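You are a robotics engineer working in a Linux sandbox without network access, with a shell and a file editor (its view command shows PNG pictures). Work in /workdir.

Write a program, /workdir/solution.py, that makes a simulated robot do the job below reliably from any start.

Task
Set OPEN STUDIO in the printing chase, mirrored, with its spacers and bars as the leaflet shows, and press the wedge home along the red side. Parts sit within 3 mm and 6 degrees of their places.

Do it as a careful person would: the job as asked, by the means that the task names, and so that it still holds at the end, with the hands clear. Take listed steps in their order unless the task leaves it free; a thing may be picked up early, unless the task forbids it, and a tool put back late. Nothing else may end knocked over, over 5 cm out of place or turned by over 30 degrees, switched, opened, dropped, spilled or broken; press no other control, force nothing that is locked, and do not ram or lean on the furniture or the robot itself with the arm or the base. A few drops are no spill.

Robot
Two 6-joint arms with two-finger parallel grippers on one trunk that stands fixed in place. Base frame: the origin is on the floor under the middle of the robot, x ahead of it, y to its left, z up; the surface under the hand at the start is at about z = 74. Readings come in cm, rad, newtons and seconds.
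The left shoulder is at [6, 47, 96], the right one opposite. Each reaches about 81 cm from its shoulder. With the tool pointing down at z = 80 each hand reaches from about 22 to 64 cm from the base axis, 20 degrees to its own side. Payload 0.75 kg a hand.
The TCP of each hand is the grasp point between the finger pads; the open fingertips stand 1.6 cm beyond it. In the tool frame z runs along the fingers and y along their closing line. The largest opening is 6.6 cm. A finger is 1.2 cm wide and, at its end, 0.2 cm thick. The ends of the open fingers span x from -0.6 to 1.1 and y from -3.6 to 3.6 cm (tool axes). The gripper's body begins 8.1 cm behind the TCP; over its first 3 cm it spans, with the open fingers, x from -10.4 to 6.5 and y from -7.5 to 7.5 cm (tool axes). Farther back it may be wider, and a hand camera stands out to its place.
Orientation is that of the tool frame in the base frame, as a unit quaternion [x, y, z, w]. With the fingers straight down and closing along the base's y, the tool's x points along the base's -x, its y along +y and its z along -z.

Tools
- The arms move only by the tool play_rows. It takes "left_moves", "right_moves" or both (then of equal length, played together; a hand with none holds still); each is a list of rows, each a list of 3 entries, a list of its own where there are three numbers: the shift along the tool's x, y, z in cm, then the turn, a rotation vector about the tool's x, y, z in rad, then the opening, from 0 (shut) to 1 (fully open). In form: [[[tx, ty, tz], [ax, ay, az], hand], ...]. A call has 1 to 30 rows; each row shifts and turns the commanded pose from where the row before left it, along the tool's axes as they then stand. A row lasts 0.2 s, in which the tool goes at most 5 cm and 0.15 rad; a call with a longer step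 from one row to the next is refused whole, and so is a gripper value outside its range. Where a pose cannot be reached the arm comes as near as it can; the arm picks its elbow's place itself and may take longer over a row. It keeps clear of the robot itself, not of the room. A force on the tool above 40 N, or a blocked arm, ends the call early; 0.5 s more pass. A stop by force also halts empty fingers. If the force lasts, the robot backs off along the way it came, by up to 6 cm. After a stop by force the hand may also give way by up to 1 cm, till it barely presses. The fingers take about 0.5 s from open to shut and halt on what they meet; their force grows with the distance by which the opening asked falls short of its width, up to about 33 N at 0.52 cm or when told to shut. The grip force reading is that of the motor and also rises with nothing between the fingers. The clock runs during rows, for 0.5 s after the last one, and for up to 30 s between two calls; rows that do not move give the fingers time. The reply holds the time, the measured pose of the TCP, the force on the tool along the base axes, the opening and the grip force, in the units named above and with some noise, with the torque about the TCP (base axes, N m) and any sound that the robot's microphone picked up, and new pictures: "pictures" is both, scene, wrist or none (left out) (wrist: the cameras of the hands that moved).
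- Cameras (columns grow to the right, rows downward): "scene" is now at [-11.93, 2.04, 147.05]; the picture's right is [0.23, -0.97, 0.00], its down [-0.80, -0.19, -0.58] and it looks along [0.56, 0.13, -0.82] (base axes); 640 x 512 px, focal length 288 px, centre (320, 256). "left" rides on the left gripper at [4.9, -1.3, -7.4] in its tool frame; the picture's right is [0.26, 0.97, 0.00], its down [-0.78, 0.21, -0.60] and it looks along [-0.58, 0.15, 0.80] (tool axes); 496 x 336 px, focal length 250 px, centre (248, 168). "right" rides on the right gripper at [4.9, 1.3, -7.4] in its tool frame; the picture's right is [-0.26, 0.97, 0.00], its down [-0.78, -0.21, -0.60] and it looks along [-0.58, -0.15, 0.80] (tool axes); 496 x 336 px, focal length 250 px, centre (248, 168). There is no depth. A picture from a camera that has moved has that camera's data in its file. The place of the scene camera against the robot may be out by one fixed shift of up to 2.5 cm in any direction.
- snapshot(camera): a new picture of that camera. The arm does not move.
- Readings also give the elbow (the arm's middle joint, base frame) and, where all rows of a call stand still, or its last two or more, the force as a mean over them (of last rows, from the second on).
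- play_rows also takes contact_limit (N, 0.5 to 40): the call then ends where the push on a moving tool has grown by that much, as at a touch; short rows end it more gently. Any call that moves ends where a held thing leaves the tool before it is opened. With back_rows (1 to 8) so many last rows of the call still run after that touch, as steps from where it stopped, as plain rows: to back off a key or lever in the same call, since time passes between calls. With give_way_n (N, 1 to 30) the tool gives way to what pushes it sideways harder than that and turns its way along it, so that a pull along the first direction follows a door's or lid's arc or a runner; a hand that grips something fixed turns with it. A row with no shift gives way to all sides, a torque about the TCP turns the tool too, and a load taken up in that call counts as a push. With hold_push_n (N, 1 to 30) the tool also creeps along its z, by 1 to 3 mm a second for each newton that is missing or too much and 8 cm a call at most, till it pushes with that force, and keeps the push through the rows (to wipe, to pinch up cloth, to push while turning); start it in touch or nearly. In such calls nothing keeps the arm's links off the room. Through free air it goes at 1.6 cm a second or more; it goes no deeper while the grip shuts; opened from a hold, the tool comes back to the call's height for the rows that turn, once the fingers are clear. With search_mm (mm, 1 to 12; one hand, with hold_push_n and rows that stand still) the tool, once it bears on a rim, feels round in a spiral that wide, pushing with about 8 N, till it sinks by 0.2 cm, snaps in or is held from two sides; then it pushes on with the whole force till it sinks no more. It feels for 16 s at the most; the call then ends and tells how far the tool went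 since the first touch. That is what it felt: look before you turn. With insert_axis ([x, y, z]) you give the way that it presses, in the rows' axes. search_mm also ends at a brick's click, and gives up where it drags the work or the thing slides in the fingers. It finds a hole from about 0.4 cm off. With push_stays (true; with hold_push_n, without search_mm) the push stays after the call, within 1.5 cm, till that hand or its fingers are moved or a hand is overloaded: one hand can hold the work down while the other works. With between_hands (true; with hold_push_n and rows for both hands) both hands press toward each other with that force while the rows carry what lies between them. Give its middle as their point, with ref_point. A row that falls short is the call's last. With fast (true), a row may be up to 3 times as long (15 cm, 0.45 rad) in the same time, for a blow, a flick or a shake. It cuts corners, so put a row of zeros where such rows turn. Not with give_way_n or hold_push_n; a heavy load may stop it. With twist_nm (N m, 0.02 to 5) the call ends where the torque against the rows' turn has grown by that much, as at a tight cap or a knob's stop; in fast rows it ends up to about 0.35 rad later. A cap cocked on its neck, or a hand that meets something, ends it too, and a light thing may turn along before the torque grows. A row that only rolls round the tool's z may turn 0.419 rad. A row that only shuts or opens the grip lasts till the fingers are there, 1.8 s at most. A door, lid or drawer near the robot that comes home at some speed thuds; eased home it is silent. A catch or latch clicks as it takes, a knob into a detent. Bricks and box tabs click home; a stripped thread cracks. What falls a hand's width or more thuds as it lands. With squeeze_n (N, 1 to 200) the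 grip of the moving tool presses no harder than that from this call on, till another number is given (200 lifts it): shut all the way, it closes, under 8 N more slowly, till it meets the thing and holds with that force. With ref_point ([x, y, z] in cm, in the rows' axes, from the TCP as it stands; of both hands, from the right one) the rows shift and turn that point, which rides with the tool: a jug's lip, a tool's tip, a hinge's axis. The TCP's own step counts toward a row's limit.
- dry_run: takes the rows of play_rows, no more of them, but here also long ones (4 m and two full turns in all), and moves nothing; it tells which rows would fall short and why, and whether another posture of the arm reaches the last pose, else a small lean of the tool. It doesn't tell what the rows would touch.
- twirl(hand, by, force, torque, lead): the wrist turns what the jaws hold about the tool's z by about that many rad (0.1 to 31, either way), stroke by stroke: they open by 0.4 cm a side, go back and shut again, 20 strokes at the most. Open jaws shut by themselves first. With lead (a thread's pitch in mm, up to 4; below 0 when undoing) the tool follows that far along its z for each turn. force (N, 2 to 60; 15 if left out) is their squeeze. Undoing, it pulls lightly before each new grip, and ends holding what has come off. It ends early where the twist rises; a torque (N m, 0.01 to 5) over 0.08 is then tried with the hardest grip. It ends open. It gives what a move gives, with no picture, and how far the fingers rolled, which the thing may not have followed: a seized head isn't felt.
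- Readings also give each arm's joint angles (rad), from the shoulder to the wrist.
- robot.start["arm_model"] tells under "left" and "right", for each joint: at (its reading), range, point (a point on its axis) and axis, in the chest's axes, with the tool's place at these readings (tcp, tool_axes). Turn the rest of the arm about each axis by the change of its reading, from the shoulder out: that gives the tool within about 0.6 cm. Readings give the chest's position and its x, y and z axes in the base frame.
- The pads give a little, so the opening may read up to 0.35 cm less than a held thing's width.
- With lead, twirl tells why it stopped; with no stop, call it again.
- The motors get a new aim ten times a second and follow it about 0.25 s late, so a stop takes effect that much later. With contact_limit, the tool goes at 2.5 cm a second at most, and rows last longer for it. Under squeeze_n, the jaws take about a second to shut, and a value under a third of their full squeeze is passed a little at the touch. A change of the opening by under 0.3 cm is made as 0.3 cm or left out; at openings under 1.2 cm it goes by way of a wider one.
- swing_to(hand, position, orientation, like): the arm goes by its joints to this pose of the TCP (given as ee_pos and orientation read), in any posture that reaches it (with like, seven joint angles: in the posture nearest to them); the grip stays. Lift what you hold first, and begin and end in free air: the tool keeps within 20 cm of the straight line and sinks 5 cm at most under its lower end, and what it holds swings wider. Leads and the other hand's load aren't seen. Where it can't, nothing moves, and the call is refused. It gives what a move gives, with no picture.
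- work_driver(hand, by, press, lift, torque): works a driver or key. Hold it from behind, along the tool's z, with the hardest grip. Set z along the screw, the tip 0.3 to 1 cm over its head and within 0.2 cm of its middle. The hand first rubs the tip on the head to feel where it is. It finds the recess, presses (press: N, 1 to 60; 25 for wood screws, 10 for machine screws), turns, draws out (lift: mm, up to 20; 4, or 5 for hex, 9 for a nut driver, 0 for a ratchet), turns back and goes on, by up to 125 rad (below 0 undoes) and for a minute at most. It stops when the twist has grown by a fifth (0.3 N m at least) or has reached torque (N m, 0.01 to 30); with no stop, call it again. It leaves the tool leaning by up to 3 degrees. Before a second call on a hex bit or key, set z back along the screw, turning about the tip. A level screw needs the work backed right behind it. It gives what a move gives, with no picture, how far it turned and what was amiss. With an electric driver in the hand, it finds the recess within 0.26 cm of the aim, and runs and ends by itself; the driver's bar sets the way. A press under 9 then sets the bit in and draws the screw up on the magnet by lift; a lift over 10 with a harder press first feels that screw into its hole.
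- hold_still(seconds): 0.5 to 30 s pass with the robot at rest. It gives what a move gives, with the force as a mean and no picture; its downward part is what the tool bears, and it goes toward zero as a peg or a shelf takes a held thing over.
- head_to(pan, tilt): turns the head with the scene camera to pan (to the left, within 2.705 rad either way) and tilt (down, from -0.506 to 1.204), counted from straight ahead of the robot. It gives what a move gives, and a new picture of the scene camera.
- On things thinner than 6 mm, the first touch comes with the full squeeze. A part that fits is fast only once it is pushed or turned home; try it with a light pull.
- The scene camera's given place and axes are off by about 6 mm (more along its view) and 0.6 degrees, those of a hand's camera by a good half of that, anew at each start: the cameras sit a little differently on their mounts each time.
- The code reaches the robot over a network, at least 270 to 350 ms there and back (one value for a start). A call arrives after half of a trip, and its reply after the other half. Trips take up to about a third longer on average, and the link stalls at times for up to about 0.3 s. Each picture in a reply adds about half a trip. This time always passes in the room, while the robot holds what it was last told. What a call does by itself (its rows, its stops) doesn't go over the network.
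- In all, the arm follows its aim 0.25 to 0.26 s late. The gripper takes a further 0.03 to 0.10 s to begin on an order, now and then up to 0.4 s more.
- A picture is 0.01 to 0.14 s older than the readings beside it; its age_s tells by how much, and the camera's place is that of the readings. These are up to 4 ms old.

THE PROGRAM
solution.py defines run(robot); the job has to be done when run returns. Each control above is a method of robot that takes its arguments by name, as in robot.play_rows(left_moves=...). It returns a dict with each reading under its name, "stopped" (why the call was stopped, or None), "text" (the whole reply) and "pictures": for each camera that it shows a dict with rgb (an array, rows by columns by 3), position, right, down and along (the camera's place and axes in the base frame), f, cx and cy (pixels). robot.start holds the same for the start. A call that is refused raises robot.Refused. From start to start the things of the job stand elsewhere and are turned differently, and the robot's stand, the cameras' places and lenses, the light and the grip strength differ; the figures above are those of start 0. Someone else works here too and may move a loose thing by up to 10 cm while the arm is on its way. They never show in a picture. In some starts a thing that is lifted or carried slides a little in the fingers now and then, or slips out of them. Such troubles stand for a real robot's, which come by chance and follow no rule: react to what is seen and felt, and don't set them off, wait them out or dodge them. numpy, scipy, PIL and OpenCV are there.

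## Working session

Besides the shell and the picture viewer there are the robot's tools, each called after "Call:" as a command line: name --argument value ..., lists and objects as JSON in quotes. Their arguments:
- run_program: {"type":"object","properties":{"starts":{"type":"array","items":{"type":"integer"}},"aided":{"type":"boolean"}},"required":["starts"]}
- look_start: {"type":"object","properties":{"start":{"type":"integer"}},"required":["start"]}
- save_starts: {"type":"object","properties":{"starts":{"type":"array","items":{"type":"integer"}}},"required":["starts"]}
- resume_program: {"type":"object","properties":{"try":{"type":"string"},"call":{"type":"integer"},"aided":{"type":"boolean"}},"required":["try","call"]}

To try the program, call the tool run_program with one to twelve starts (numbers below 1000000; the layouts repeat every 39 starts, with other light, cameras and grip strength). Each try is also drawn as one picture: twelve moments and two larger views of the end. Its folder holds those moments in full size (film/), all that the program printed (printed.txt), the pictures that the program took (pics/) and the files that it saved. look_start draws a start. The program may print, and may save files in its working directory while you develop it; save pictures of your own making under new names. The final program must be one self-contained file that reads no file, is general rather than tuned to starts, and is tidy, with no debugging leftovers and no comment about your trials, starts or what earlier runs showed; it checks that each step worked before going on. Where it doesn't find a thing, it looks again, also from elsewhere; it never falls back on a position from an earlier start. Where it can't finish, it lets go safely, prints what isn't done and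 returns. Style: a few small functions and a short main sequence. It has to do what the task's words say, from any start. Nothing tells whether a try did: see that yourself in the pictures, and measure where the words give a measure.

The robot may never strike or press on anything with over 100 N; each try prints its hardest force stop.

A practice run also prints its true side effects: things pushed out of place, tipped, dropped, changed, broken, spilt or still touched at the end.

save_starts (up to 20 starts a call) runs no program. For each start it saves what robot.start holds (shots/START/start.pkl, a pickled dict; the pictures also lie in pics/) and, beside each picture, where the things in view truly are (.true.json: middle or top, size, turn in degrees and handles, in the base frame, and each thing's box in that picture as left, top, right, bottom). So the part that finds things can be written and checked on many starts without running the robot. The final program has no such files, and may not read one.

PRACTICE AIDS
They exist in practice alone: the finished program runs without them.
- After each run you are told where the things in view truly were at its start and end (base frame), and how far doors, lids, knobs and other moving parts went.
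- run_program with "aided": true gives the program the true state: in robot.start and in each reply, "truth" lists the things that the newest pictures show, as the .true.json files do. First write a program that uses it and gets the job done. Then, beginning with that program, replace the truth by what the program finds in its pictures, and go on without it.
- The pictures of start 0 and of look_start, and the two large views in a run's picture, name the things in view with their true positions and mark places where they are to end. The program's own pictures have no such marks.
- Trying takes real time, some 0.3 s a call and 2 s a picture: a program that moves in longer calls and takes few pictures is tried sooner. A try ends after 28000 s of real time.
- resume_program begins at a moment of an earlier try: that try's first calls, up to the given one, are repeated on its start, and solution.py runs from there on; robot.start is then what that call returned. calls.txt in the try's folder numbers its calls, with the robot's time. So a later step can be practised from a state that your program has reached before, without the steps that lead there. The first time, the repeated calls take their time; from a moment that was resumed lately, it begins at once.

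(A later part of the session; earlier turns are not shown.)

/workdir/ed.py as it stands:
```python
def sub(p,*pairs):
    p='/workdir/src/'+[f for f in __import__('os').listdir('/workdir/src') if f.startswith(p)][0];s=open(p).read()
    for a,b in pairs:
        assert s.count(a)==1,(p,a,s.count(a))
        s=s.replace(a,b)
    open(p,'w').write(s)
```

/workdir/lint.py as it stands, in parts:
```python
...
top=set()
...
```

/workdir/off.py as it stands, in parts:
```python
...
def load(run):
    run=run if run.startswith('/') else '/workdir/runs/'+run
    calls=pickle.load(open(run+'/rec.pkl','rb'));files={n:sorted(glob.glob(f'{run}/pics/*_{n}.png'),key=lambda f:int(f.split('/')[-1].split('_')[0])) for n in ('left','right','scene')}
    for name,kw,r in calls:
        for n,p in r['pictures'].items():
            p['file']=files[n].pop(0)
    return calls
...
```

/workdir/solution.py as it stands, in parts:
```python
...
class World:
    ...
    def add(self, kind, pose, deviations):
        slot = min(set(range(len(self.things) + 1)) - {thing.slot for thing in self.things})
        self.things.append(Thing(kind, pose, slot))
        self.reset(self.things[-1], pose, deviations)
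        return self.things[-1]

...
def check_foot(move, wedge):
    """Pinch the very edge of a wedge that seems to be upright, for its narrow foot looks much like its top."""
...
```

```bash
cd /workdir && python3 - <<'E'
import glob,json,collections
seen={}
for d in glob.glob('shots/*'):
    s=int(d.split('/')[-1])
    for f in glob.glob(d+'/**/*.true.json',recursive=True):
        T=json.load(open(f));T=T if isinstance(T,list) else T.get('things',T)
        for t in T:
            if 'wedge' in t.get('name',''): seen[s%39]={k:v for k,v in t.items() if k not in('box','name')}
for k in sorted(seen): print(k,seen[k])
E
```

```text
0 {'centre': [50.3, -15.7, 76.1], 'size': [13.6, 1.4, 2.7], 'yaw': -90.0, 'tilt': 0, 'foot_top_z': [74.8, 77.5]}
1 {'centre': [45.0, -7.3, 75.5], 'size': [13.6, 1.4, 2.7], 'yaw': -179.0, 'tilt': 90, 'foot_top_z': [74.8, 76.2]}
2 {'centre': [50.3, -15.7, 76.1], 'size': [13.6, 1.4, 2.7], 'yaw': -90.0, 'tilt': 0, 'foot_top_z': [74.8, 77.5]}
3 {'centre': [50.3, -25.7, 76.1], 'size': [13.6, 1.4, 2.7], 'yaw': -90.0, 'tilt': 0, 'foot_top_z': [74.8, 77.5]}
4 {'centre': [50.0, -19.7, 75.5], 'size': [13.6, 1.4, 2.7], 'yaw': 88.0, 'tilt': 90, 'foot_top_z': [74.8, 76.2]}
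5 {'centre': [50.3, -15.7, 76.1], 'size': [13.6, 1.4, 2.7], 'yaw': -90.0, 'tilt': 0, 'foot_top_z': [74.8, 77.5]}
6 {'centre': [50.3, -20.7, 76.1], 'size': [13.6, 1.4, 2.7], 'yaw': -90.0, 'tilt': 0, 'foot_top_z': [74.8, 77.5]}
7 {'centre': [50.3, -10.7, 76.1], 'size': [13.6, 1.4, 2.7], 'yaw': -90.0, 'tilt': 0, 'foot_top_z': [74.8, 77.5]}
8 {'centre': [40.3, -25.7, 76.1], 'size': [13.6, 1.4, 2.7], 'yaw': -90.0, 'tilt': 0, 'foot_top_z': [74.8, 77.5]}
9 {'centre': [44.6, -18.5, 74.7], 'size': [13.6, 1.4, 2.7], 'yaw': 87.0, 'tilt': 90, 'foot_top_z': [74.0, 75.4]}
10 {'centre': [50.3, -5.7, 76.1], 'size': [13.6, 1.4, 2.7], 'yaw': -90.0, 'tilt': 0, 'foot_top_z': [74.8, 77.5]}
11 {'centre': [55.3, -15.7, 76.1], 'size': [13.6, 1.4, 2.7], 'yaw': -90.0, 'tilt': 0, 'foot_top_z': [74.8, 77.5]}
12 {'centre': [50.3, -15.7, 76.1], 'size': [13.6, 1.4, 2.7], 'yaw': -90.0, 'tilt': 0, 'foot_top_z': [74.8, 77.5]}
13 {'centre': [50.3, -15.7, 76.1], 'size': [13.6, 1.4, 2.7], 'yaw': -90.0, 'tilt': 0, 'foot_top_z': [74.8, 77.5]}
14 {'centre': [50.3, -25.7, 76.1], 'size': [13.6, 1.4, 2.7], 'yaw': -90.0, 'tilt': 0, 'foot_top_z': [74.8, 77.5]}
15 {'centre': [50.3, -20.7, 76.1], 'size': [13.6, 1.4, 2.7], 'yaw': -90.0, 'tilt': 0, 'foot_top_z': [74.8, 77.5]}
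16 {'centre': [44.5, -19.7, 74.7], 'size': [13.6, 1.4, 2.7], 'yaw': -113.0, 'tilt': 90, 'foot_top_z': [74.0, 75.4]}
17 {'centre': [50.3, -15.7, 76.1], 'size': [13.6, 1.4, 2.7], 'yaw': -90.0, 'tilt': 0, 'foot_top_z': [74.8, 77.5]}
18 {'centre': [50.3, -15.7, 76.1], 'size': [13.6, 1.4, 2.7], 'yaw': -90.0, 'tilt': 0, 'foot_top_z': [74.8, 77.5]}
19 {'centre': [50.3, -10.7, 76.1], 'size': [13.6, 1.4, 2.7], 'yaw': -90.0, 'tilt': 0, 'foot_top_z': [74.8, 77.5]}
20 {'centre': [55.4, -15.2, 75.5], 'size': [13.6, 1.4, 2.7], 'yaw': 84.0, 'tilt': 90, 'foot_top_z': [74.8, 76.2]}
21 {'centre': [50.3, -15.7, 76.1], 'size': [13.6, 1.4, 2.7], 'yaw': -90.0, 'tilt': 0, 'foot_top_z': [74.8, 77.5]}
22 {'centre': [50.3, -15.7, 76.1], 'size': [13.6, 1.4, 2.7], 'yaw': -90.0, 'tilt': 0, 'foot_top_z': [74.8, 77.5]}
23 {'centre': [32.4, -7.1, 74.7], 'size': [13.6, 1.4, 2.7], 'yaw': 95.0, 'tilt': 90, 'foot_top_z': [74.0, 75.4]}
24 {'centre': [50.3, -25.7, 76.1], 'size': [13.6, 1.4, 2.7], 'yaw': -90.0, 'tilt': 0, 'foot_top_z': [74.8, 77.5]}
25 {'centre': [50.3, -15.7, 76.1], 'size': [13.6, 1.4, 2.7], 'yaw': -90.0, 'tilt': 0, 'foot_top_z': [74.8, 77.5]}
26 {'centre': [50.3, -15.7, 76.1], 'size': [13.6, 1.4, 2.7], 'yaw': -90.0, 'tilt': 0, 'foot_top_z': [74.8, 77.5]}
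27 {'centre': [50.3, -15.7, 76.1], 'size': [13.6, 1.4, 2.7], 'yaw': -90.0, 'tilt': 0, 'foot_top_z': [74.8, 77.5]}
28 {'centre': [40.3, -10.7, 76.1], 'size': [13.6, 1.4, 2.7], 'yaw': -90.0, 'tilt': 0, 'foot_top_z': [74.8, 77.5]}
29 {'centre': [55.3, -15.7, 76.1], 'size': [13.6, 1.4, 2.7], 'yaw': -90.0, 'tilt': 0, 'foot_top_z': [74.8, 77.5]}
30 {'centre': [50.3, -15.7, 76.1], 'size': [13.6, 1.4, 2.7], 'yaw': -90.0, 'tilt': 0, 'foot_top_z': [74.8, 77.5]}
31 {'centre': [45.4, -19.8, 75.2], 'size': [13.6, 1.4, 2.7], 'yaw': -179.0, 'tilt': 70, 'foot_top_z': [73.8, 76.5]}
32 {'centre': [39.6, -19.1, 75.2], 'size': [13.6, 1.4, 2.7], 'yaw': 2.0, 'tilt': 90, 'foot_top_z': [74.0, 76.3]}
33 {'centre': [40.9, -27.1, 75.5], 'size': [13.6, 1.4, 2.7], 'yaw': -95.0, 'tilt': 90, 'foot_top_z': [74.8, 76.2]}
34 {'centre': [50.3, -15.7, 76.1], 'size': [13.6, 1.4, 2.7], 'yaw': -90.0, 'tilt': 0, 'foot_top_z': [74.8, 77.5]}
35 {'centre': [39.8, -22.1, 74.7], 'size': [13.6, 1.4, 2.7], 'yaw': 65.0, 'tilt': 90, 'foot_top_z': [74.0, 75.4]}
36 {'centre': [55.3, -15.7, 76.1], 'size': [13.6, 1.4, 2.7], 'yaw': -90.0, 'tilt': 0, 'foot_top_z': [74.8, 77.5]}
37 {'centre': [41.2, -16.4, 75.5], 'size': [13.6, 1.4, 2.7], 'yaw': 88.0, 'tilt': 90, 'foot_top_z': [74.8, 76.2]}
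38 {'centre': [41.3, -25.6, 75.0], 'size': [13.6, 1.4, 2.7], 'yaw': 0.0, 'tilt': 102, 'foot_top_z': [74.0, 75.9]}
```

```bash
cd /workdir && sed -n 50,66p src/p4_world.py; sed -n 205,252p src/p4_world.py; grep -h "reread wedge" runs/05[3-8]*/log.txt | cut -c1-140 | awk '{print}' | tail -50; grep "!stage wedge" runs/05[3-8]*/log.txt | cut -c1-130
```

```text
        return self.pose[:3, 3]


class World:
    """A Kalman filter over the errors of both arms (28 numbers each) and the poses of all things."""

    def __init__(self, robot):
        self.robot, self.errors, self.things, self.count = robot, np.zeros(56), [], 0
        self.covariance = np.diag(np.r_[ARM_ERRORS, ARM_ERRORS, np.zeros(6 * SLOTS)] ** 2)
        self.home = None                    # where the chase stood
        self.forme = []                     # the parts in the chase, in the order of setting
        self.snapped = False                # whether the wedge was heard to go home
        self.focus = None                   # the thing that was last to be moved
        self.hands = [Hand(self, name) for name in SIDES]

    @property
    def chase(self):
            return None, 0, 0
        return match, belief(picture, thing.shape, match, others), in_view

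    def track(self, hand, picture, thing):
        """Look for a known thing where it should be, then a little farther round."""
        (match, rating, in_view), others = self.expected(hand, picture, thing), self.placed(thing)
        if match is None:
            return
        if rating < 0.75 and in_view > 0.45 and thing.kind not in SCENERY:
            spread = self.view_slopes(hand, thing)[1] + np.diag((SLID * 1.5 if thing.flat else TUMBLED) ** 2)
            second = fit(picture, thing.shape, thing.pose, spread, others)
            better = belief(picture, thing.shape, second, others)
            if better > max(rating + 0.12, 0.7) and not (thing.placed and sticks_in(thing.shape, second.pose, others)):
                match, rating = second, better
        if thing.kind in ("bar", "wedge") and not thing.placed and in_view > 0.3 and 0.4 < match.score < 0.8:
            along = np.r_[2.5 * match.pose[:3, 0], 0, 0, 0]     # its sides fit however far it has slid lengthwise
            slid = fit(picture, thing.shape, match.pose, np.outer(along, along) + np.diag(0.3 * TUMBLED) ** 2, others)
            if (better := belief(picture, thing.shape, slid, others)) > max(rating + 0.12, 0.8):
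                match, rating = slid, better
        if thing.kind not in FLAT_KINDS and not thing.placed and rating > 0.3:
            match, rating = self.reread(picture, thing, match, rating)
        known = thing.rating > SURE and match.count > 30 and match.score > (0.62 if thing.kind == "chase" else 0.7)
        lost = thing.misses and thing in self.loose()
        twin = lost and sticks_in(thing.shape, match.pose, self.trusted(thing.kind))
        if not twin and (known or (rating > 0.62 and match.score > 0.5)):
            self.absorb(hand, picture, thing, match, rating)
        elif norm(thing.position - picture.eye) < 32 and thing.kind not in SCENERY:
            thing.misses += bool(in_view > 0.8 or (thing.placed and rating < 0))    # below 0: not its face
        note("track", thing, match, rating, in_view)

    def reread(self, picture, thing, match, rating):
        """Let the most detailed picture so far decide what a thing is and which way round it lies."""
        others = self.placed(thing)
        detail = detail_of(picture, thing.shape, match.pose, others)
        if detail > thing.detail:
            better, kind, other = recognise(picture, thing.kind, match.pose, others, search=False)
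            if better > 0.74:
                thing.detail = detail
                turned = min(norm(twist_between(match.pose, pose)[3:]) for pose in other.pose @ thing.shape.alike) > 1
                if kind != thing.kind or turned:
                    note("reread", thing, kind, other, rating, better, detail)
                    thing.kind = kind
                    self.reset(thing, other.pose, TUMBLED * 3)
                    return other, better
        return match, rating

    def examine(self, thing, first, second):
        """Tell from pictures from two sides whether a part in the chase lies flat or is perched on an edge."""
  51 reread wedge#19 wedge [s0.82 n109 (44.98,-20.60,74.37 y-113.0 t96.1)] 0.83 0.91 10.74
 591 reread wedge#19 wedge [s0.83 n134 (41.89,-25.00,75.33 y0.5 t94.1)] 0.88 0.92 13.55
 636 reread wedge#19 wedge [s0.83 n131 (44.35,-18.77,74.69 y87.3 t90.0)] 0.91 0.92 12.82
  53 reread wedge#19 wedge [s0.86 n110 (45.07,-20.56,74.71 y66.7 t92.6)] 0.92 0.93 10.87
  45 reread wedge#19 wedge [s0.80 n74 (55.32,-15.53,75.57 y-96.7 t95.5)] 0.89 0.90 6.74
  52 reread wedge#19 wedge [s0.86 n89 (55.17,-15.53,75.65 y82.9 t87.3)] 0.90 0.93 8.14
  53 reread wedge#19 wedge [s0.87 n112 (44.84,-20.48,74.77 y66.7 t92.4)] 0.92 0.94 10.94
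 102 reread wedge#20 wedge [s0.84 n121 (32.74,-7.70,74.77 y94.6 t90.0)] 0.77 0.92 11.38
 673 reread wedge#20 wedge [s0.77 n138 (59.45,-14.73,75.62 y90.0 t82.9)] 0.87 0.89 11.17
  52 reread wedge#20 wedge [s0.75 n109 (45.36,-19.97,75.39 y0.5 t98.3)] 0.86 0.88 10.59
 876 reread wedge#19 wedge [s0.81 n131 (44.35,-18.77,74.68 y87.0 t89.9)] 0.89 0.91 12.63
  60 reread wedge#18 wedge [s0.86 n108 (45.09,-20.99,74.66 y66.5 t92.7)] 0.90 0.93 10.20
 632 reread wedge#18 wedge [s0.80 n133 (45.06,-20.79,74.95 y-114.0 t82.0)] 0.86 0.90 12.49
runs/053_start260/log.txt: 614 !stage wedge#19 (38.94,-1.78,76.13 y105.6 t55.1) right 4.79 (37.04,-17.24,74.80 y94.9 t90.0)
runs/053_start270/log.txt:1009 !stage wedge#19 (35.69,2.76,76.18 y92.2 t38.4) left 8.13 (39.62,21.73,75.45 y-43.4 t0.0)
runs/056_start305/log.txt: 594 !stage wedge#20 (39.59,-19.27,74.86 y-178.1 t64.4) right 4.97 (37.36,-20.75,74.80 y-87.3 t90.0)
runs/058_start329/log.txt: 772 !stage wedge#19 (53.11,-14.96,76.30 y90.1 t26.6) right 3.61 (41.52,-16.35,75.45 y89.8 t0.0)
```

```bash
cd /workdir && export OMP_NUM_THREADS=1 && cp -r src src_059 && PYTHONPATH=. python3 - <<'E'
from ed import sub
sub('p4',('''        self.focus = None                   # the thing that was last to be moved
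''','''        self.focus = None                   # the thing that was last to be moved
        self.touched = set()                # the kinds of things that the fingers have gone down for
'''))
sub('p8',('''        if thing.kind == "wedge" and thing.upright:
            check_foot(move, thing)
''','''        if thing.kind == "wedge" and thing.upright and "wedge" in world.touched:
            check_foot(move, thing)
        world.touched.add(thing.kind)
'''),
('''    """Pinch the very edge of a wedge that seems to be upright, for its narrow foot looks much like its top."""
''','''    """Pinch the very edge of a moved wedge that seems to be upright, for its narrow foot looks much like its top."""
'''))
E
python3 lint.py && python3 build.py final && cp solution.py final_060.py && diff final_059.py solution.py; python3 -c "import solution"
```

```text
unused def run
no doc: ['run', '__init__', '__init__', '__init__', '__init__', 'add', '__init__', 'read']
2336 lines 204 functions
2336 lines
769a770
>         self.touched = set()                # the kinds of things that the fingers have gone down for
1867c1868
<         if thing.kind == "wedge" and thing.upright:
---
>         if thing.kind == "wedge" and thing.upright and "wedge" in world.touched:
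1868a1870
>         world.touched.add(thing.kind)
1886c1888
<     """Pinch the very edge of a wedge that seems to be upright, for its narrow foot looks much like its top."""
---
>     """Pinch the very edge of a moved wedge that seems to be upright, for its narrow foot looks much like its top."""
```

Call:
run_program --starts '[353,354,355,356,357,358,359,360,361,362,363,365]'

```text
start 353: the program ran to its end; ended at 1542 s after 669 calls; force stops 0; side effects: none; picture: runs/060_start353/film.png
truly, at the start (base frame, cm): printing chase middle [52.2, 4.0, 74.8], turned -90.0 degrees; metal spacer middle [46.2, -11.7, 75.6], turned 0.0 degrees; letter o block middle [55.9, 27.0, 76.0], turned -90.0 degrees; letter p block middle [37.0, 15.8, 75.2], turned 28.0 degrees; letter e block middle [66.2, 31.1, 75.2], turned 36.0 degrees; letter n block middle [35.1, 39.7, 75.2], turned -86.0 degrees; metal spacer middle [40.3, -22.6, 74.8], turned 0.0 degrees; spacing bar middle [58.4, -15.7, 75.6], turned -90.0 degrees; letter s block middle [32.9, 23.1, 75.2], turned -141.0 degrees; letter t block middle [55.9, 16.8, 76.0], turned -90.0 degrees; letter u block middle [48.5, 24.2, 76.0], turned -90.0 degrees; letter d block middle [54.9, 41.7, 75.2], turned 147.0 degrees; letter i block middle [61.3, 31.2, 75.6], turned -102.0 degrees; letter o block middle [50.5, 19.7, 76.0], turned 171.0 degrees; spacing bar middle [54.1, -25.5, 75.5], turned 89.0 degrees; locking wedge middle [50.3, -15.7, 76.1], turned -90.0 degrees
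truly, at the end (base frame, cm): printing chase middle [51.9, 4.6, 74.8], turned -89.0 degrees; metal spacer middle [55.8, 10.6, 75.2], turned 91.0 degrees; letter o block middle [56.0, 1.0, 75.6], turned -89.0 degrees; letter p block middle [56.0, 3.5, 75.6], turned -89.0 degrees; letter e block middle [55.9, 5.8, 75.6], turned -89.0 degrees; letter n block middle [55.9, 8.2, 75.6], turned 91.0 degrees; metal spacer middle [56.1, -1.3, 75.2], turned 91.0 degrees; spacing bar middle [48.3, 4.6, 75.2], turned -89.0 degrees; letter s block middle [51.0, -1.2, 75.6], turned 91.0 degrees; letter t block middle [50.9, 1.1, 75.6], turned -89.0 degrees; letter u block middle [50.9, 3.5, 75.6], turned -89.0 degrees; letter d block middle [50.8, 6.0, 75.6], turned -89.0 degrees; letter i block middle [50.8, 8.0, 75.6], turned 91.0 degrees; letter o block middle [50.7, 10.0, 75.6], turned -89.0 degrees; spacing bar middle [53.4, 4.6, 75.2], turned 91.0 degrees; locking wedge middle [46.7, 4.5, 75.8], turned -89.0 degrees

start 354: the program ran to its end; ended at 1755 s after 733 calls; force stops 0; side effects: none; picture: runs/060_start354/film.png
truly, at the start (base frame, cm): printing chase middle [52.2, -6.0, 74.8], turned -90.0 degrees; metal spacer middle [42.2, -22.9, 74.9], turned -157.0 degrees; letter o block middle [67.0, 21.1, 75.2], turned -150.0 degrees; letter p block middle [48.5, 6.9, 76.0], turned -90.0 degrees; letter e block middle [55.9, 16.3, 76.0], turned 57.0 degrees; letter n block middle [35.1, 22.7, 75.2], turned -59.0 degrees; metal spacer middle [45.7, -26.9, 75.6], turned -98.0 degrees; spacing bar middle [58.4, -25.7, 75.6], turned -90.0 degrees; letter s block middle [33.8, 13.2, 75.2], turned 13.0 degrees; letter t block middle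 [55.9, 6.8, 76.0], turned -90.0 degrees; letter u block middle [48.5, 14.2, 76.0], turned -90.0 degrees; letter d block middle [38.6, 31.7, 75.2], turned -148.0 degrees; letter i block middle [61.5, 22.5, 75.2], turned 45.0 degrees; letter o block middle [48.5, 10.5, 76.0], turned -90.0 degrees; spacing bar middle [54.3, -25.7, 75.6], turned -90.0 degrees; locking wedge middle [50.3, -25.7, 76.1], turned -90.0 degrees
truly, at the end (base frame, cm): printing chase middle [51.6, -6.2, 74.8], turned -90.0 degrees; metal spacer middle [55.7, -0.3, 75.2], turned -90.0 degrees; letter o block middle [50.6, -0.8, 75.6], turned 90.0 degrees; letter p block middle [55.7, -7.4, 75.6], turned -90.0 degrees; letter e block middle [55.7, -5.1, 75.6], turned -90.0 degrees; letter n block middle [55.7, -2.7, 75.6], turned 90.0 degrees; metal spacer middle [55.7, -12.2, 75.2], turned 90.0 degrees; spacing bar middle [48.0, -6.2, 75.2], turned -90.0 degrees; letter s block middle [50.6, -12.0, 75.6], turned 90.0 degrees; letter t block middle [50.6, -9.7, 75.6], turned -90.0 degrees; letter u block middle [50.6, -7.3, 75.6], turned -90.0 degrees; letter d block middle [50.6, -4.7, 75.6], turned -90.0 degrees; letter i block middle [50.6, -2.8, 75.6], turned -90.0 degrees; letter o block middle [55.7, -9.9, 75.6], turned -90.0 degrees; spacing bar middle [53.1, -6.3, 75.2], turned 90.0 degrees; locking wedge middle [46.5, -6.2, 75.8], turned 90.0 degrees
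Trying again to set the T, part 9 of 15: the T is not where it was.
Trying again to set the T, part 9 of 15: the T lies otherwise than it seemed.

start 355: the program ran to its end; ended at 1450 s after 647 calls; force stops 0; side effects: none; picture: runs/060_start355/film.png
truly, at the start (base frame, cm): printing chase middle [52.2, 4.1, 74.8], turned -88.0 degrees; metal spacer middle [46.2, -11.7, 75.6], turned 0.0 degrees; letter o block middle [55.9, 27.0, 76.0], turned -90.0 degrees; letter p block middle [39.2, 18.0, 75.2], turned -73.0 degrees; letter e block middle [65.9, 30.3, 75.2], turned 17.0 degrees; letter n block middle [34.2, 36.9, 75.2], turned -30.0 degrees; metal spacer middle [43.9, -20.6, 75.4], turned -149.0 degrees; spacing bar middle [58.4, -15.7, 75.6], turned -90.0 degrees; letter s block middle [48.5, 31.7, 76.0], turned -90.0 degrees; letter t block middle [55.9, 16.9, 76.0], turned -90.0 degrees; letter u block middle [45.3, 22.3, 76.0], turned 37.0 degrees; letter d block middle [55.1, 36.7, 76.0], turned 159.0 degrees; letter i block middle [50.5, 17.3, 76.0], turned 174.0 degrees; letter o block middle [43.6, 28.6, 75.6], turned -90.0 degrees; spacing bar middle [54.3, -15.7, 75.6], turned -90.0 degrees; locking wedge middle [50.0, -19.7, 75.5], turned 88.0 degrees
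truly, at the end (base frame, cm): printing chase middle [51.9, 4.6, 74.8], turned -88.0 degrees; metal spacer middle [56.2, -1.2, 75.2], turned 92.0 degrees; letter o block middle [56.1, 1.1, 75.6], turned -88.0 degrees; letter p block middle [56.0, 3.6, 75.6], turned -88.0 degrees; letter e block middle [55.9, 5.9, 75.6], turned -88.0 degrees; letter n block middle [55.8, 8.3, 75.6], turned 92.0 degrees; metal spacer middle [55.8, 10.7, 75.2], turned 92.0 degrees; spacing bar middle [48.3, 4.4, 75.2], turned -88.0 degrees; letter s block middle [51.1, -1.2, 75.6], turned 92.0 degrees; letter t block middle [51.0, 1.0, 75.6], turned -88.0 degrees; letter u block middle [50.9, 3.4, 75.6], turned -88.0 degrees; letter d block middle [50.8, 6.0, 75.6], turned -88.0 degrees; letter i block middle [50.8, 7.9, 75.6], turned 92.0 degrees; letter o block middle [50.7, 9.9, 75.6], turned 92.0 degrees; spacing bar middle [53.4, 4.6, 75.2], turned -88.0 degrees; locking wedge middle [46.8, 4.4, 75.8], turned -88.0 degrees

start 356: the program ran to its end; ended at 1477 s after 661 calls; force stops 0; side effects: none; picture: runs/060_start356/film.png
truly, at the start (base frame, cm): printing chase middle [52.2, 4.0, 74.8], turned -90.0 degrees; metal spacer middle [45.7, -9.4, 75.6], turned 95.0 degrees; letter o block middle [67.1, 32.9, 75.2], turned 34.0 degrees; letter p block middle [40.4, 18.5, 75.2], turned 119.0 degrees; letter e block middle [55.9, 20.5, 76.0], turned -90.0 degrees; letter n block middle [40.3, 40.3, 75.2], turned 89.0 degrees; metal spacer middle [45.3, -23.6, 75.6], turned 18.0 degrees; spacing bar middle [65.4, -22.7, 75.3], turned -26.0 degrees; letter s block middle [33.9, 19.0, 75.2], turned -61.0 degrees; letter t block middle [55.9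, 16.8, 76.0], turned -90.0 degrees; letter u block middle [48.5, 24.2, 76.0], turned -90.0 degrees; letter d block middle [55.1, 38.2, 75.7], turned 58.0 degrees; letter i block middle [55.9, 26.3, 76.0], turned -54.0 degrees; letter o block middle [48.5, 20.5, 76.0], turned -90.0 degrees; spacing bar middle [54.3, -15.7, 75.6], turned -90.0 degrees; locking wedge middle [50.3, -15.7, 76.1], turned -90.0 degrees
truly, at the end (base frame, cm): printing chase middle [51.8, 4.2, 74.8], turned -90.0 degrees; metal spacer middle [55.9, -1.7, 75.2], turned 91.0 degrees; letter o block middle [50.7, 9.6, 75.6], turned -89.0 degrees; letter p block middle [55.8, 3.1, 75.6], turned -89.0 degrees; letter e block middle [55.8, 5.4, 75.6], turned -89.0 degrees; letter n block middle [55.8, 7.8, 75.6], turned -89.0 degrees; metal spacer middle [55.8, 10.2, 75.2], turned 91.0 degrees; spacing bar middle [48.2, 4.3, 75.2], turned 91.0 degrees; letter s block middle [50.8, -1.5, 75.6], turned 91.0 degrees; letter t block middle [50.8, 0.7, 75.6], turned -89.0 degrees; letter u block middle [50.7, 3.1, 75.6], turned -89.0 degrees; letter d block middle [50.7, 5.7, 75.6], turned -89.0 degrees; letter i block middle [50.7, 7.6, 75.6], turned 91.0 degrees; letter o block middle [55.9, 0.6, 75.6], turned 91.0 degrees; spacing bar middle [53.3, 4.3, 75.2], turned -89.0 degrees; locking wedge middle [46.6, 4.2, 75.8], turned -89.0 degrees

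start 357: the program ran to its end; ended at 1492 s after 646 calls; force stops 0; side effects: none; picture: runs/060_start357/film.png
truly, at the start (base frame, cm): printing chase middle [52.3, -1.0, 74.8], turned -88.0 degrees; metal spacer middle [46.2, -16.7, 75.6], turned 0.0 degrees; letter o block middle [66.9, 26.1, 75.2], turned 10.0 degrees; letter p block middle [38.7, -0.2, 75.2], turned 128.0 degrees; letter e block middle [58.4, 16.2, 76.0], turned 17.0 degrees; letter n block middle [45.7, 38.8, 75.2], turned -55.0 degrees; metal spacer middle [42.9, -28.7, 75.2], turned 82.0 degrees; spacing bar middle [58.4, -20.7, 75.6], turned -90.0 degrees; letter s block middle [38.9, 15.1, 75.2], turned -29.0 degrees; letter t block middle [55.9, 11.8, 76.0], turned -90.0 degrees; letter u block middle [48.5, 19.2, 76.0], turned -90.0 degrees; letter d block middle [52.2, 35.8, 75.2], turned -23.0 degrees; letter i block middle [61.6, 23.4, 75.2], turned 35.0 degrees; letter o block middle [48.5, 15.5, 76.0], turned -90.0 degrees; spacing bar middle [54.3, -20.7, 75.6], turned -90.0 degrees; locking wedge middle [50.3, -20.7, 76.1], turned -90.0 degrees
truly, at the end (base frame, cm): printing chase middle [51.8, -0.7, 74.8], turned -88.0 degrees; metal spacer middle [56.0, -6.5, 75.2], turned 92.0 degrees; letter o block middle [50.5, 4.7, 75.6], turned -88.0 degrees; letter p block middle [55.9, -1.7, 75.6], turned -88.0 degrees; letter e block middle [55.8, 0.5, 75.6], turned -88.0 degrees; letter n block middle [55.7, 3.0, 75.6], turned 92.0 degrees; metal spacer middle [55.6, 5.4, 75.2], turned -88.0 degrees; spacing bar middle [48.2, -0.8, 75.2], turned -88.0 degrees; letter s block middle [50.9, -6.5, 75.6], turned 92.0 degrees; letter t block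 middle [50.9, -4.2, 75.6], turned -88.0 degrees; letter u block middle [50.8, -1.8, 75.6], turned -88.0 degrees; letter d block middle [50.7, 0.7, 75.6], turned -88.0 degrees; letter i block middle [50.6, 2.7, 75.6], turned -88.0 degrees; letter o block middle [56.0, -4.3, 75.6], turned -88.0 degrees; spacing bar middle [53.3, -0.7, 75.2], turned -88.0 degrees; locking wedge middle [46.6, -0.9, 75.8], turned 92.0 degrees

start 358: the program ran to its end; ended at 1512 s after 645 calls; force stops 0; side effects: none; picture: runs/060_start358/film.png
truly, at the start (base frame, cm): printing chase middle [52.3, 10.0, 74.8], turned -88.0 degrees; metal spacer middle [46.2, -6.7, 75.6], turned 0.0 degrees; letter o block middle [65.8, 35.5, 75.2], turned 5.0 degrees; letter p block middle [38.1, 14.5, 75.2], turned -47.0 degrees; letter e block middle [55.9, 25.5, 76.0], turned -90.0 degrees; letter n block middle [44.4, 45.9, 75.2], turned 53.0 degrees; metal spacer middle [46.6, -17.9, 75.6], turned -97.0 degrees; spacing bar middle [58.4, -10.7, 75.6], turned -90.0 degrees; letter s block middle [48.5, 36.7, 76.0], turned -90.0 degrees; letter t block middle [55.9, 21.9, 76.0], turned -90.0 degrees; letter u block middle [42.7, 28.3, 75.6], turned -120.0 degrees; letter d block middle [35.3, 39.1, 75.2], turned 120.0 degrees; letter i block middle [52.5, 29.5, 76.0], turned 179.0 degrees; letter o block middle [48.5, 25.5, 76.0], turned -90.0 degrees; spacing bar middle [60.2, -20.3, 74.8], turned 1.0 degrees; locking wedge middle [50.3, -10.7, 76.1], turned -90.0 degrees
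truly, at the end (base frame, cm): printing chase middle [51.8, 10.0, 74.8], turned -88.0 degrees; metal spacer middle [56.0, 4.2, 75.2], turned 92.0 degrees; letter o block middle [50.6, 15.4, 75.6], turned 92.0 degrees; letter p block middle [55.9, 9.0, 75.6], turned -88.0 degrees; letter e block middle [55.8, 11.3, 75.6], turned -88.0 degrees; letter n block middle [55.7, 13.7, 75.6], turned -88.0 degrees; metal spacer middle [55.7, 16.1, 75.2], turned 92.0 degrees; spacing bar middle [53.3, 10.1, 75.2], turned -88.0 degrees; letter s block middle [50.9, 4.3, 75.6], turned 92.0 degrees; letter t block middle [50.8, 6.5, 75.6], turned -88.0 degrees; letter u block middle [50.8, 8.9, 75.6], turned -88.0 degrees; letter d block middle [50.7, 11.5, 75.6], turned -88.0 degrees; letter i block middle [50.6, 13.4, 75.6], turned 92.0 degrees; letter o block middle [55.9, 6.5, 75.6], turned -88.0 degrees; spacing bar middle [48.2, 9.9, 75.2], turned 92.0 degrees; locking wedge middle [46.6, 9.9, 75.8], turned -88.0 degrees

start 359: the program ran to its end; ended at 1605 s after 650 calls; force stops 0; side effects: none; picture: runs/060_start359/film.png
truly, at the start (base frame, cm): printing chase middle [42.1, -6.0, 74.8], turned -93.0 degrees; metal spacer middle [35.4, -19.3, 75.6], turned 74.0 degrees; letter o block middle [45.9, 17.0, 76.0], turned -90.0 degrees; letter p block middle [31.4, 6.6, 75.2], turned 149.0 degrees; letter e block middle [45.5, 9.1, 76.0], turned 163.0 degrees; letter n block middle [33.6, 27.7, 75.6], turned -128.0 degrees; metal spacer middle [29.7, -22.8, 74.8], turned -135.0 degrees; spacing bar middle [48.4, -25.7, 75.6], turned -90.0 degrees; letter s block middle [38.5, 21.7, 76.0], turned -90.0 degrees; letter t block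 middle [56.6, 20.1, 75.2], turned 117.0 degrees; letter u block middle [38.5, 10.9, 76.0], turned -63.0 degrees; letter d block middle [41.5, 33.9, 75.2], turned 104.0 degrees; letter i block middle [45.9, 13.6, 76.0], turned -90.0 degrees; letter o block middle [22.0, 14.2, 75.2], turned 160.0 degrees; spacing bar middle [44.3, -25.7, 75.6], turned -90.0 degrees; locking wedge middle [40.3, -25.7, 76.1], turned -90.0 degrees
truly, at the end (base frame, cm): printing chase middle [41.3, -6.5, 74.8], turned -93.0 degrees; metal spacer middle [45.7, -0.8, 75.2], turned 87.0 degrees; letter o block middle [40.6, -1.1, 75.6], turned -93.0 degrees; letter p block middle [45.3, -7.9, 75.6], turned -93.0 degrees; letter e block middle [45.4, -5.7, 75.6], turned -93.0 degrees; letter n block middle [45.6, -3.2, 75.6], turned -93.0 degrees; metal spacer middle [45.0, -12.7, 75.2], turned 87.0 degrees; spacing bar middle [37.7, -6.3, 75.2], turned -93.0 degrees; letter s block middle [39.9, -12.2, 75.6], turned 87.0 degrees; letter t block middle [40.1, -10.0, 75.6], turned -93.0 degrees; letter u block middle [40.2, -7.6, 75.6], turned -93.0 degrees; letter d block middle [40.3, -5.0, 75.6], turned -93.0 degrees; letter i block middle [40.5, -3.1, 75.6], turned -93.0 degrees; letter o block middle [45.2, -10.5, 75.6], turned -93.0 degrees; spacing bar middle [42.8, -6.6, 75.2], turned 87.0 degrees; locking wedge middle [36.2, -6.2, 75.8], turned 87.0 degrees
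Trying again to set the spacer, part 6 of 15: the right arm was stopped: stopped in row 4 (right hand): the held thing left the tool; the commanded pose is now the measured one.

start 360: the program ran to its end; ended at 1570 s after 704 calls; force stops 0; side effects: none; picture: runs/060_start360/film.png
truly, at the start (base frame, cm): printing chase middle [57.2, 4.0, 74.8], turned -90.0 degrees; metal spacer middle [51.2, -11.7, 75.6], turned 0.0 degrees; letter o block middle [60.9, 27.0, 76.0], turned -90.0 degrees; letter p block middle [45.5, 14.7, 75.2], turned 101.0 degrees; letter e block middle [71.9, 31.3, 75.2], turned -29.0 degrees; letter n block middle [63.2, 38.8, 75.6], turned 5.0 degrees; metal spacer middle [47.6, -18.1, 74.9], turned 17.0 degrees; spacing bar middle [63.4, -15.7, 75.6], turned -90.0 degrees; letter s block middle [43.6, 26.2, 75.2], turned 15.0 degrees; letter t block middle [58.8, 17.5, 76.0], turned 75.0 degrees; letter u block middle [47.1, 20.7, 75.2], turned -176.0 degrees; letter d block middle [58.3, 40.2, 75.2], turned -179.0 degrees; letter i block middle [58.2, 22.4, 76.0], turned -153.0 degrees; letter o block middle [53.5, 20.5, 76.0], turned -90.0 degrees; spacing bar middle [59.3, -15.7, 75.6], turned -90.0 degrees; locking wedge middle [44.6, -18.5, 74.7], turned 87.0 degrees
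truly, at the end (base frame, cm): printing chase middle [56.8, 4.2, 74.8], turned -89.0 degrees; metal spacer middle [60.9, -1.8, 75.2], turned 90.0 degrees; letter o block middle [55.7, 9.6, 75.6], turned 90.0 degrees; letter p block middle [60.8, 3.1, 75.6], turned -90.0 degrees; letter e block middle [60.8, 5.3, 75.6], turned -90.0 degrees; letter n block middle [60.8, 7.8, 75.6], turned -90.0 degrees; metal spacer middle [60.8, 10.2, 75.2], turned 90.0 degrees; spacing bar middle [53.2, 4.2, 75.2], turned -90.0 degrees; letter s block middle [55.8, -1.6, 75.6], turned 90.0 degrees; letter t block middle [55.8, 0.7, 75.6], turned -90.0 degrees; letter u block middle [55.7, 3.1, 75.6], turned -90.0 degrees; letter d block middle [55.7, 5.6, 75.6], turned -90.0 degrees; letter i block middle [55.7, 7.6, 75.6], turned 90.0 degrees; letter o block middle [60.9, 0.5, 75.6], turned -90.0 degrees; spacing bar middle [58.3, 4.2, 75.2], turned -90.0 degrees; locking wedge middle [51.6, 4.1, 75.8], turned -90.0 degrees

start 361: the program ran to its end; ended at 1557 s after 684 calls; force stops 0; side effects: none; picture: runs/060_start361/film.png
truly, at the start (base frame, cm): printing chase middle [52.2, 13.8, 74.8], turned -89.0 degrees; metal spacer middle [45.9, 1.4, 75.6], turned -19.0 degrees; letter o block middle [65.5, 38.6, 75.2], turned -111.0 degrees; letter p block middle [38.4, 23.5, 75.2], turned -75.0 degrees; letter e block middle [55.9, 30.5, 76.0], turned -90.0 degrees; letter n block middle [39.9, 54.5, 75.2], turned 52.0 degrees; metal spacer middle [45.0, -13.3, 75.6], turned -56.0 degrees; spacing bar middle [58.4, -5.7, 75.6], turned -90.0 degrees; letter s block middle [34.8, 33.9, 75.2], turned 174.0 degrees; letter t block middle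 [55.9, 26.8, 76.0], turned -90.0 degrees; letter u block middle [48.5, 34.2, 76.0], turned -90.0 degrees; letter d block middle [33.5, 45.2, 75.2], turned -14.0 degrees; letter i block middle [57.8, 35.9, 76.0], turned 80.0 degrees; letter o block middle [48.5, 30.5, 76.0], turned -90.0 degrees; spacing bar middle [54.3, -5.7, 75.6], turned -90.0 degrees; locking wedge middle [50.3, -5.7, 76.1], turned -90.0 degrees
truly, at the end (base frame, cm): printing chase middle [51.7, 14.0, 74.8], turned -89.0 degrees; metal spacer middle [55.8, 8.1, 75.2], turned -89.0 degrees; letter o block middle [50.6, 19.4, 75.6], turned 91.0 degrees; letter p block middle [55.8, 12.9, 75.6], turned -89.0 degrees; letter e block middle [55.8, 15.2, 75.6], turned -89.0 degrees; letter n block middle [55.7, 17.6, 75.6], turned -89.0 degrees; metal spacer middle [55.7, 20.0, 75.2], turned 91.0 degrees; spacing bar middle [48.1, 13.9, 75.2], turned 91.0 degrees; letter s block middle [50.7, 8.3, 75.6], turned -89.0 degrees; letter t block middle [50.7, 10.5, 75.6], turned -89.0 degrees; letter u block middle [50.7, 12.9, 75.6], turned -89.0 degrees; letter d block middle [50.7, 15.5, 75.6], turned -89.0 degrees; letter i block middle [50.6, 17.4, 75.6], turned -89.0 degrees; letter o block middle [55.8, 10.4, 75.6], turned 91.0 degrees; spacing bar middle [53.2, 14.0, 75.2], turned -89.0 degrees; locking wedge middle [46.6, 14.0, 75.8], turned -89.0 degrees
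Trying again to set the E, part 4 of 15: the left hand has met something.
Trying again to set the bar, part 14 of 15: the left hand has met something.

start 362: the program ran to its end; ended at 1555 s after 677 calls; force stops 0; side effects: none; picture: runs/060_start362/film.png
truly, at the start (base frame, cm): printing chase middle [57.2, 4.0, 74.8], turned -90.0 degrees; metal spacer middle [50.1, -7.5, 75.6], turned -83.0 degrees; letter o block middle [60.9, 27.0, 76.0], turned -90.0 degrees; letter p block middle [42.7, 17.0, 75.2], turned 11.0 degrees; letter e block middle [60.9, 20.5, 76.0], turned -90.0 degrees; letter n block middle [63.5, 44.4, 75.2], turned -44.0 degrees; metal spacer middle [48.1, -15.0, 75.3], turned 46.0 degrees; spacing bar middle [63.4, -15.7, 75.6], turned -90.0 degrees; letter s block middle [44.5, 26.2, 75.2], turned -105.0 degrees; letter t block middle [71.1, 30.9, 75.2], turned -51.0 degrees; letter u block middle [47.8, 20.0, 75.5], turned -74.0 degrees; letter d block middle [45.2, 41.4, 75.2], turned -93.0 degrees; letter i block middle [60.9, 23.6, 76.0], turned -90.0 degrees; letter o block middle [53.5, 20.5, 76.0], turned -90.0 degrees; spacing bar middle [59.3, -15.7, 75.6], turned -90.0 degrees; locking wedge middle [55.3, -15.7, 76.1], turned -90.0 degrees
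truly, at the end (base frame, cm): printing chase middle [56.6, 4.0, 74.8], turned -90.0 degrees; metal spacer middle [60.7, -1.9, 75.2], turned -90.0 degrees; letter o block middle [55.5, 9.4, 75.6], turned 90.0 degrees; letter p block middle [60.7, 2.9, 75.6], turned -90.0 degrees; letter e block middle [60.7, 5.2, 75.6], turned -90.0 degrees; letter n block middle [60.6, 7.6, 75.6], turned -90.0 degrees; metal spacer middle [60.6, 10.0, 75.2], turned -90.0 degrees; spacing bar middle [53.0, 4.0, 75.2], turned -90.0 degrees; letter s block middle [55.6, -1.7, 75.6], turned 90.0 degrees; letter t block middle [55.6, 0.5, 75.6], turned -90.0 degrees; letter u block middle [55.6, 2.9, 75.6], turned -90.0 degrees; letter d block middle [55.6, 5.5, 75.6], turned -90.0 degrees; letter i block middle [55.5, 7.4, 75.6], turned -90.0 degrees; letter o block middle [60.7, 0.4, 75.6], turned -90.0 degrees; spacing bar middle [58.1, 4.0, 75.2], turned -90.0 degrees; locking wedge middle [51.5, 4.0, 75.8], turned -90.0 degrees

start 363: the program ran to its end; ended at 1591 s after 693 calls; force stops 0; side effects: none; picture: runs/060_start363/film.png
truly, at the start (base frame, cm): printing chase middle [52.0, 3.4, 74.8], turned -89.0 degrees; metal spacer middle [45.2, -9.3, 75.6], turned -107.0 degrees; letter o block middle [64.9, 28.7, 75.2], turned 123.0 degrees; letter p block middle [38.3, 18.3, 75.2], turned -88.0 degrees; letter e block middle [55.9, 20.5, 76.0], turned -90.0 degrees; letter n block middle [36.7, 39.7, 75.2], turned 112.0 degrees; metal spacer middle [49.4, -26.4, 74.9], turned 98.0 degrees; spacing bar middle [58.4, -15.7, 75.6], turned -90.0 degrees; letter s block middle [38.4, 32.2, 75.2], turned -112.0 degrees; letter t block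 middle [55.9, 16.8, 76.0], turned -90.0 degrees; letter u block middle [50.9, 19.7, 76.0], turned 166.0 degrees; letter d block middle [55.5, 42.6, 75.2], turned 124.0 degrees; letter i block middle [66.7, 33.1, 75.2], turned -84.0 degrees; letter o block middle [42.4, 24.8, 75.2], turned -177.0 degrees; spacing bar middle [54.3, -15.7, 75.6], turned -90.0 degrees; locking wedge middle [50.3, -15.7, 76.1], turned -90.0 degrees
truly, at the end (base frame, cm): printing chase middle [51.6, 3.5, 74.8], turned -89.0 degrees; metal spacer middle [55.5, 9.6, 75.2], turned -89.0 degrees; letter o block middle [50.4, 9.0, 75.6], turned 91.0 degrees; letter p block middle [55.6, 2.5, 75.6], turned -89.0 degrees; letter e block middle [55.6, 4.8, 75.6], turned -89.0 degrees; letter n block middle [55.6, 7.2, 75.6], turned -89.0 degrees; metal spacer middle [55.7, -2.4, 75.2], turned -89.0 degrees; spacing bar middle [48.0, 3.5, 75.2], turned -89.0 degrees; letter s block middle [50.6, -2.2, 75.6], turned 91.0 degrees; letter t block middle [50.6, 0.1, 75.6], turned -89.0 degrees; letter u block middle [50.5, 2.5, 75.6], turned -89.0 degrees; letter d block middle [50.5, 5.0, 75.6], turned -89.0 degrees; letter i block middle [50.5, 7.0, 75.6], turned 91.0 degrees; letter o block middle [55.7, 0.0, 75.6], turned -89.0 degrees; spacing bar middle [53.1, 3.6, 75.2], turned -89.0 degrees; locking wedge middle [46.4, 3.4, 75.8], turned -89.0 degrees
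Trying again to set the spacer, part 1 of 15: the spacer is not where it was.
Trying again to set the spacer, part 6 of 15: the spacer lies otherwise than it seemed.

start 365: the program ran to its end; ended at 1496 s after 659 calls; force stops 0; side effects: none; picture: runs/060_start365/film.png
truly, at the start (base frame, cm): printing chase middle [52.2, -6.0, 74.8], turned -90.0 degrees; metal spacer middle [46.2, -17.3, 75.6], turned -112.0 degrees; letter o block middle [55.9, 17.0, 76.0], turned -90.0 degrees; letter p block middle [40.3, 7.5, 75.2], turned 82.0 degrees; letter e block middle [65.5, 20.5, 75.2], turned -94.0 degrees; letter n block middle [39.2, 29.0, 75.2], turned 56.0 degrees; metal spacer middle [43.1, -26.8, 75.3], turned 38.0 degrees; spacing bar middle [58.4, -25.7, 75.6], turned -90.0 degrees; letter s block middle [48.5, 21.7, 76.0], turned -90.0 degrees; letter t block middle [55.9, 6.9, 76.0], turned -90.0 degrees; letter u block middle [43.0, 13.5, 75.6], turned -123.0 degrees; letter d block middle [56.4, 33.8, 75.2], turned 16.0 degrees; letter i block middle [60.6, 21.0, 75.2], turned -173.0 degrees; letter o block middle [50.7, 11.6, 76.0], turned -2.0 degrees; spacing bar middle [54.3, -25.7, 75.6], turned -90.0 degrees; locking wedge middle [50.3, -25.7, 76.1], turned -90.0 degrees
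truly, at the end (base frame, cm): printing chase middle [51.5, -6.4, 74.8], turned -90.0 degrees; metal spacer middle [55.5, -12.3, 75.2], turned 90.0 degrees; letter o block middle [50.5, -1.0, 75.6], turned -90.0 degrees; letter p block middle [55.6, -7.5, 75.6], turned -90.0 degrees; letter e block middle [55.6, -5.3, 75.6], turned -90.0 degrees; letter n block middle [55.6, -2.8, 75.6], turned -90.0 degrees; metal spacer middle [55.6, -0.5, 75.2], turned -90.0 degrees; spacing bar middle [47.9, -6.3, 75.2], turned 90.0 degrees; letter s block middle [50.4, -12.1, 75.6], turned -90.0 degrees; letter t block middle [50.5, -9.9, 75.6], turned -90.0 degrees; letter u block middle [50.5, -7.5, 75.6], turned -90.0 degrees; letter d block middle [50.5, -4.9, 75.6], turned -90.0 degrees; letter i block middle [50.5, -3.0, 75.6], turned 90.0 degrees; letter o block middle [55.6, -10.1, 75.6], turned -90.0 degrees; spacing bar middle [53.0, -6.4, 75.2], turned 90.0 degrees; locking wedge middle [46.4, -6.3, 75.8], turned 90.0 degrees
Trying again to set the spacer, part 6 of 15: the spacer lies otherwise than it seemed.
```

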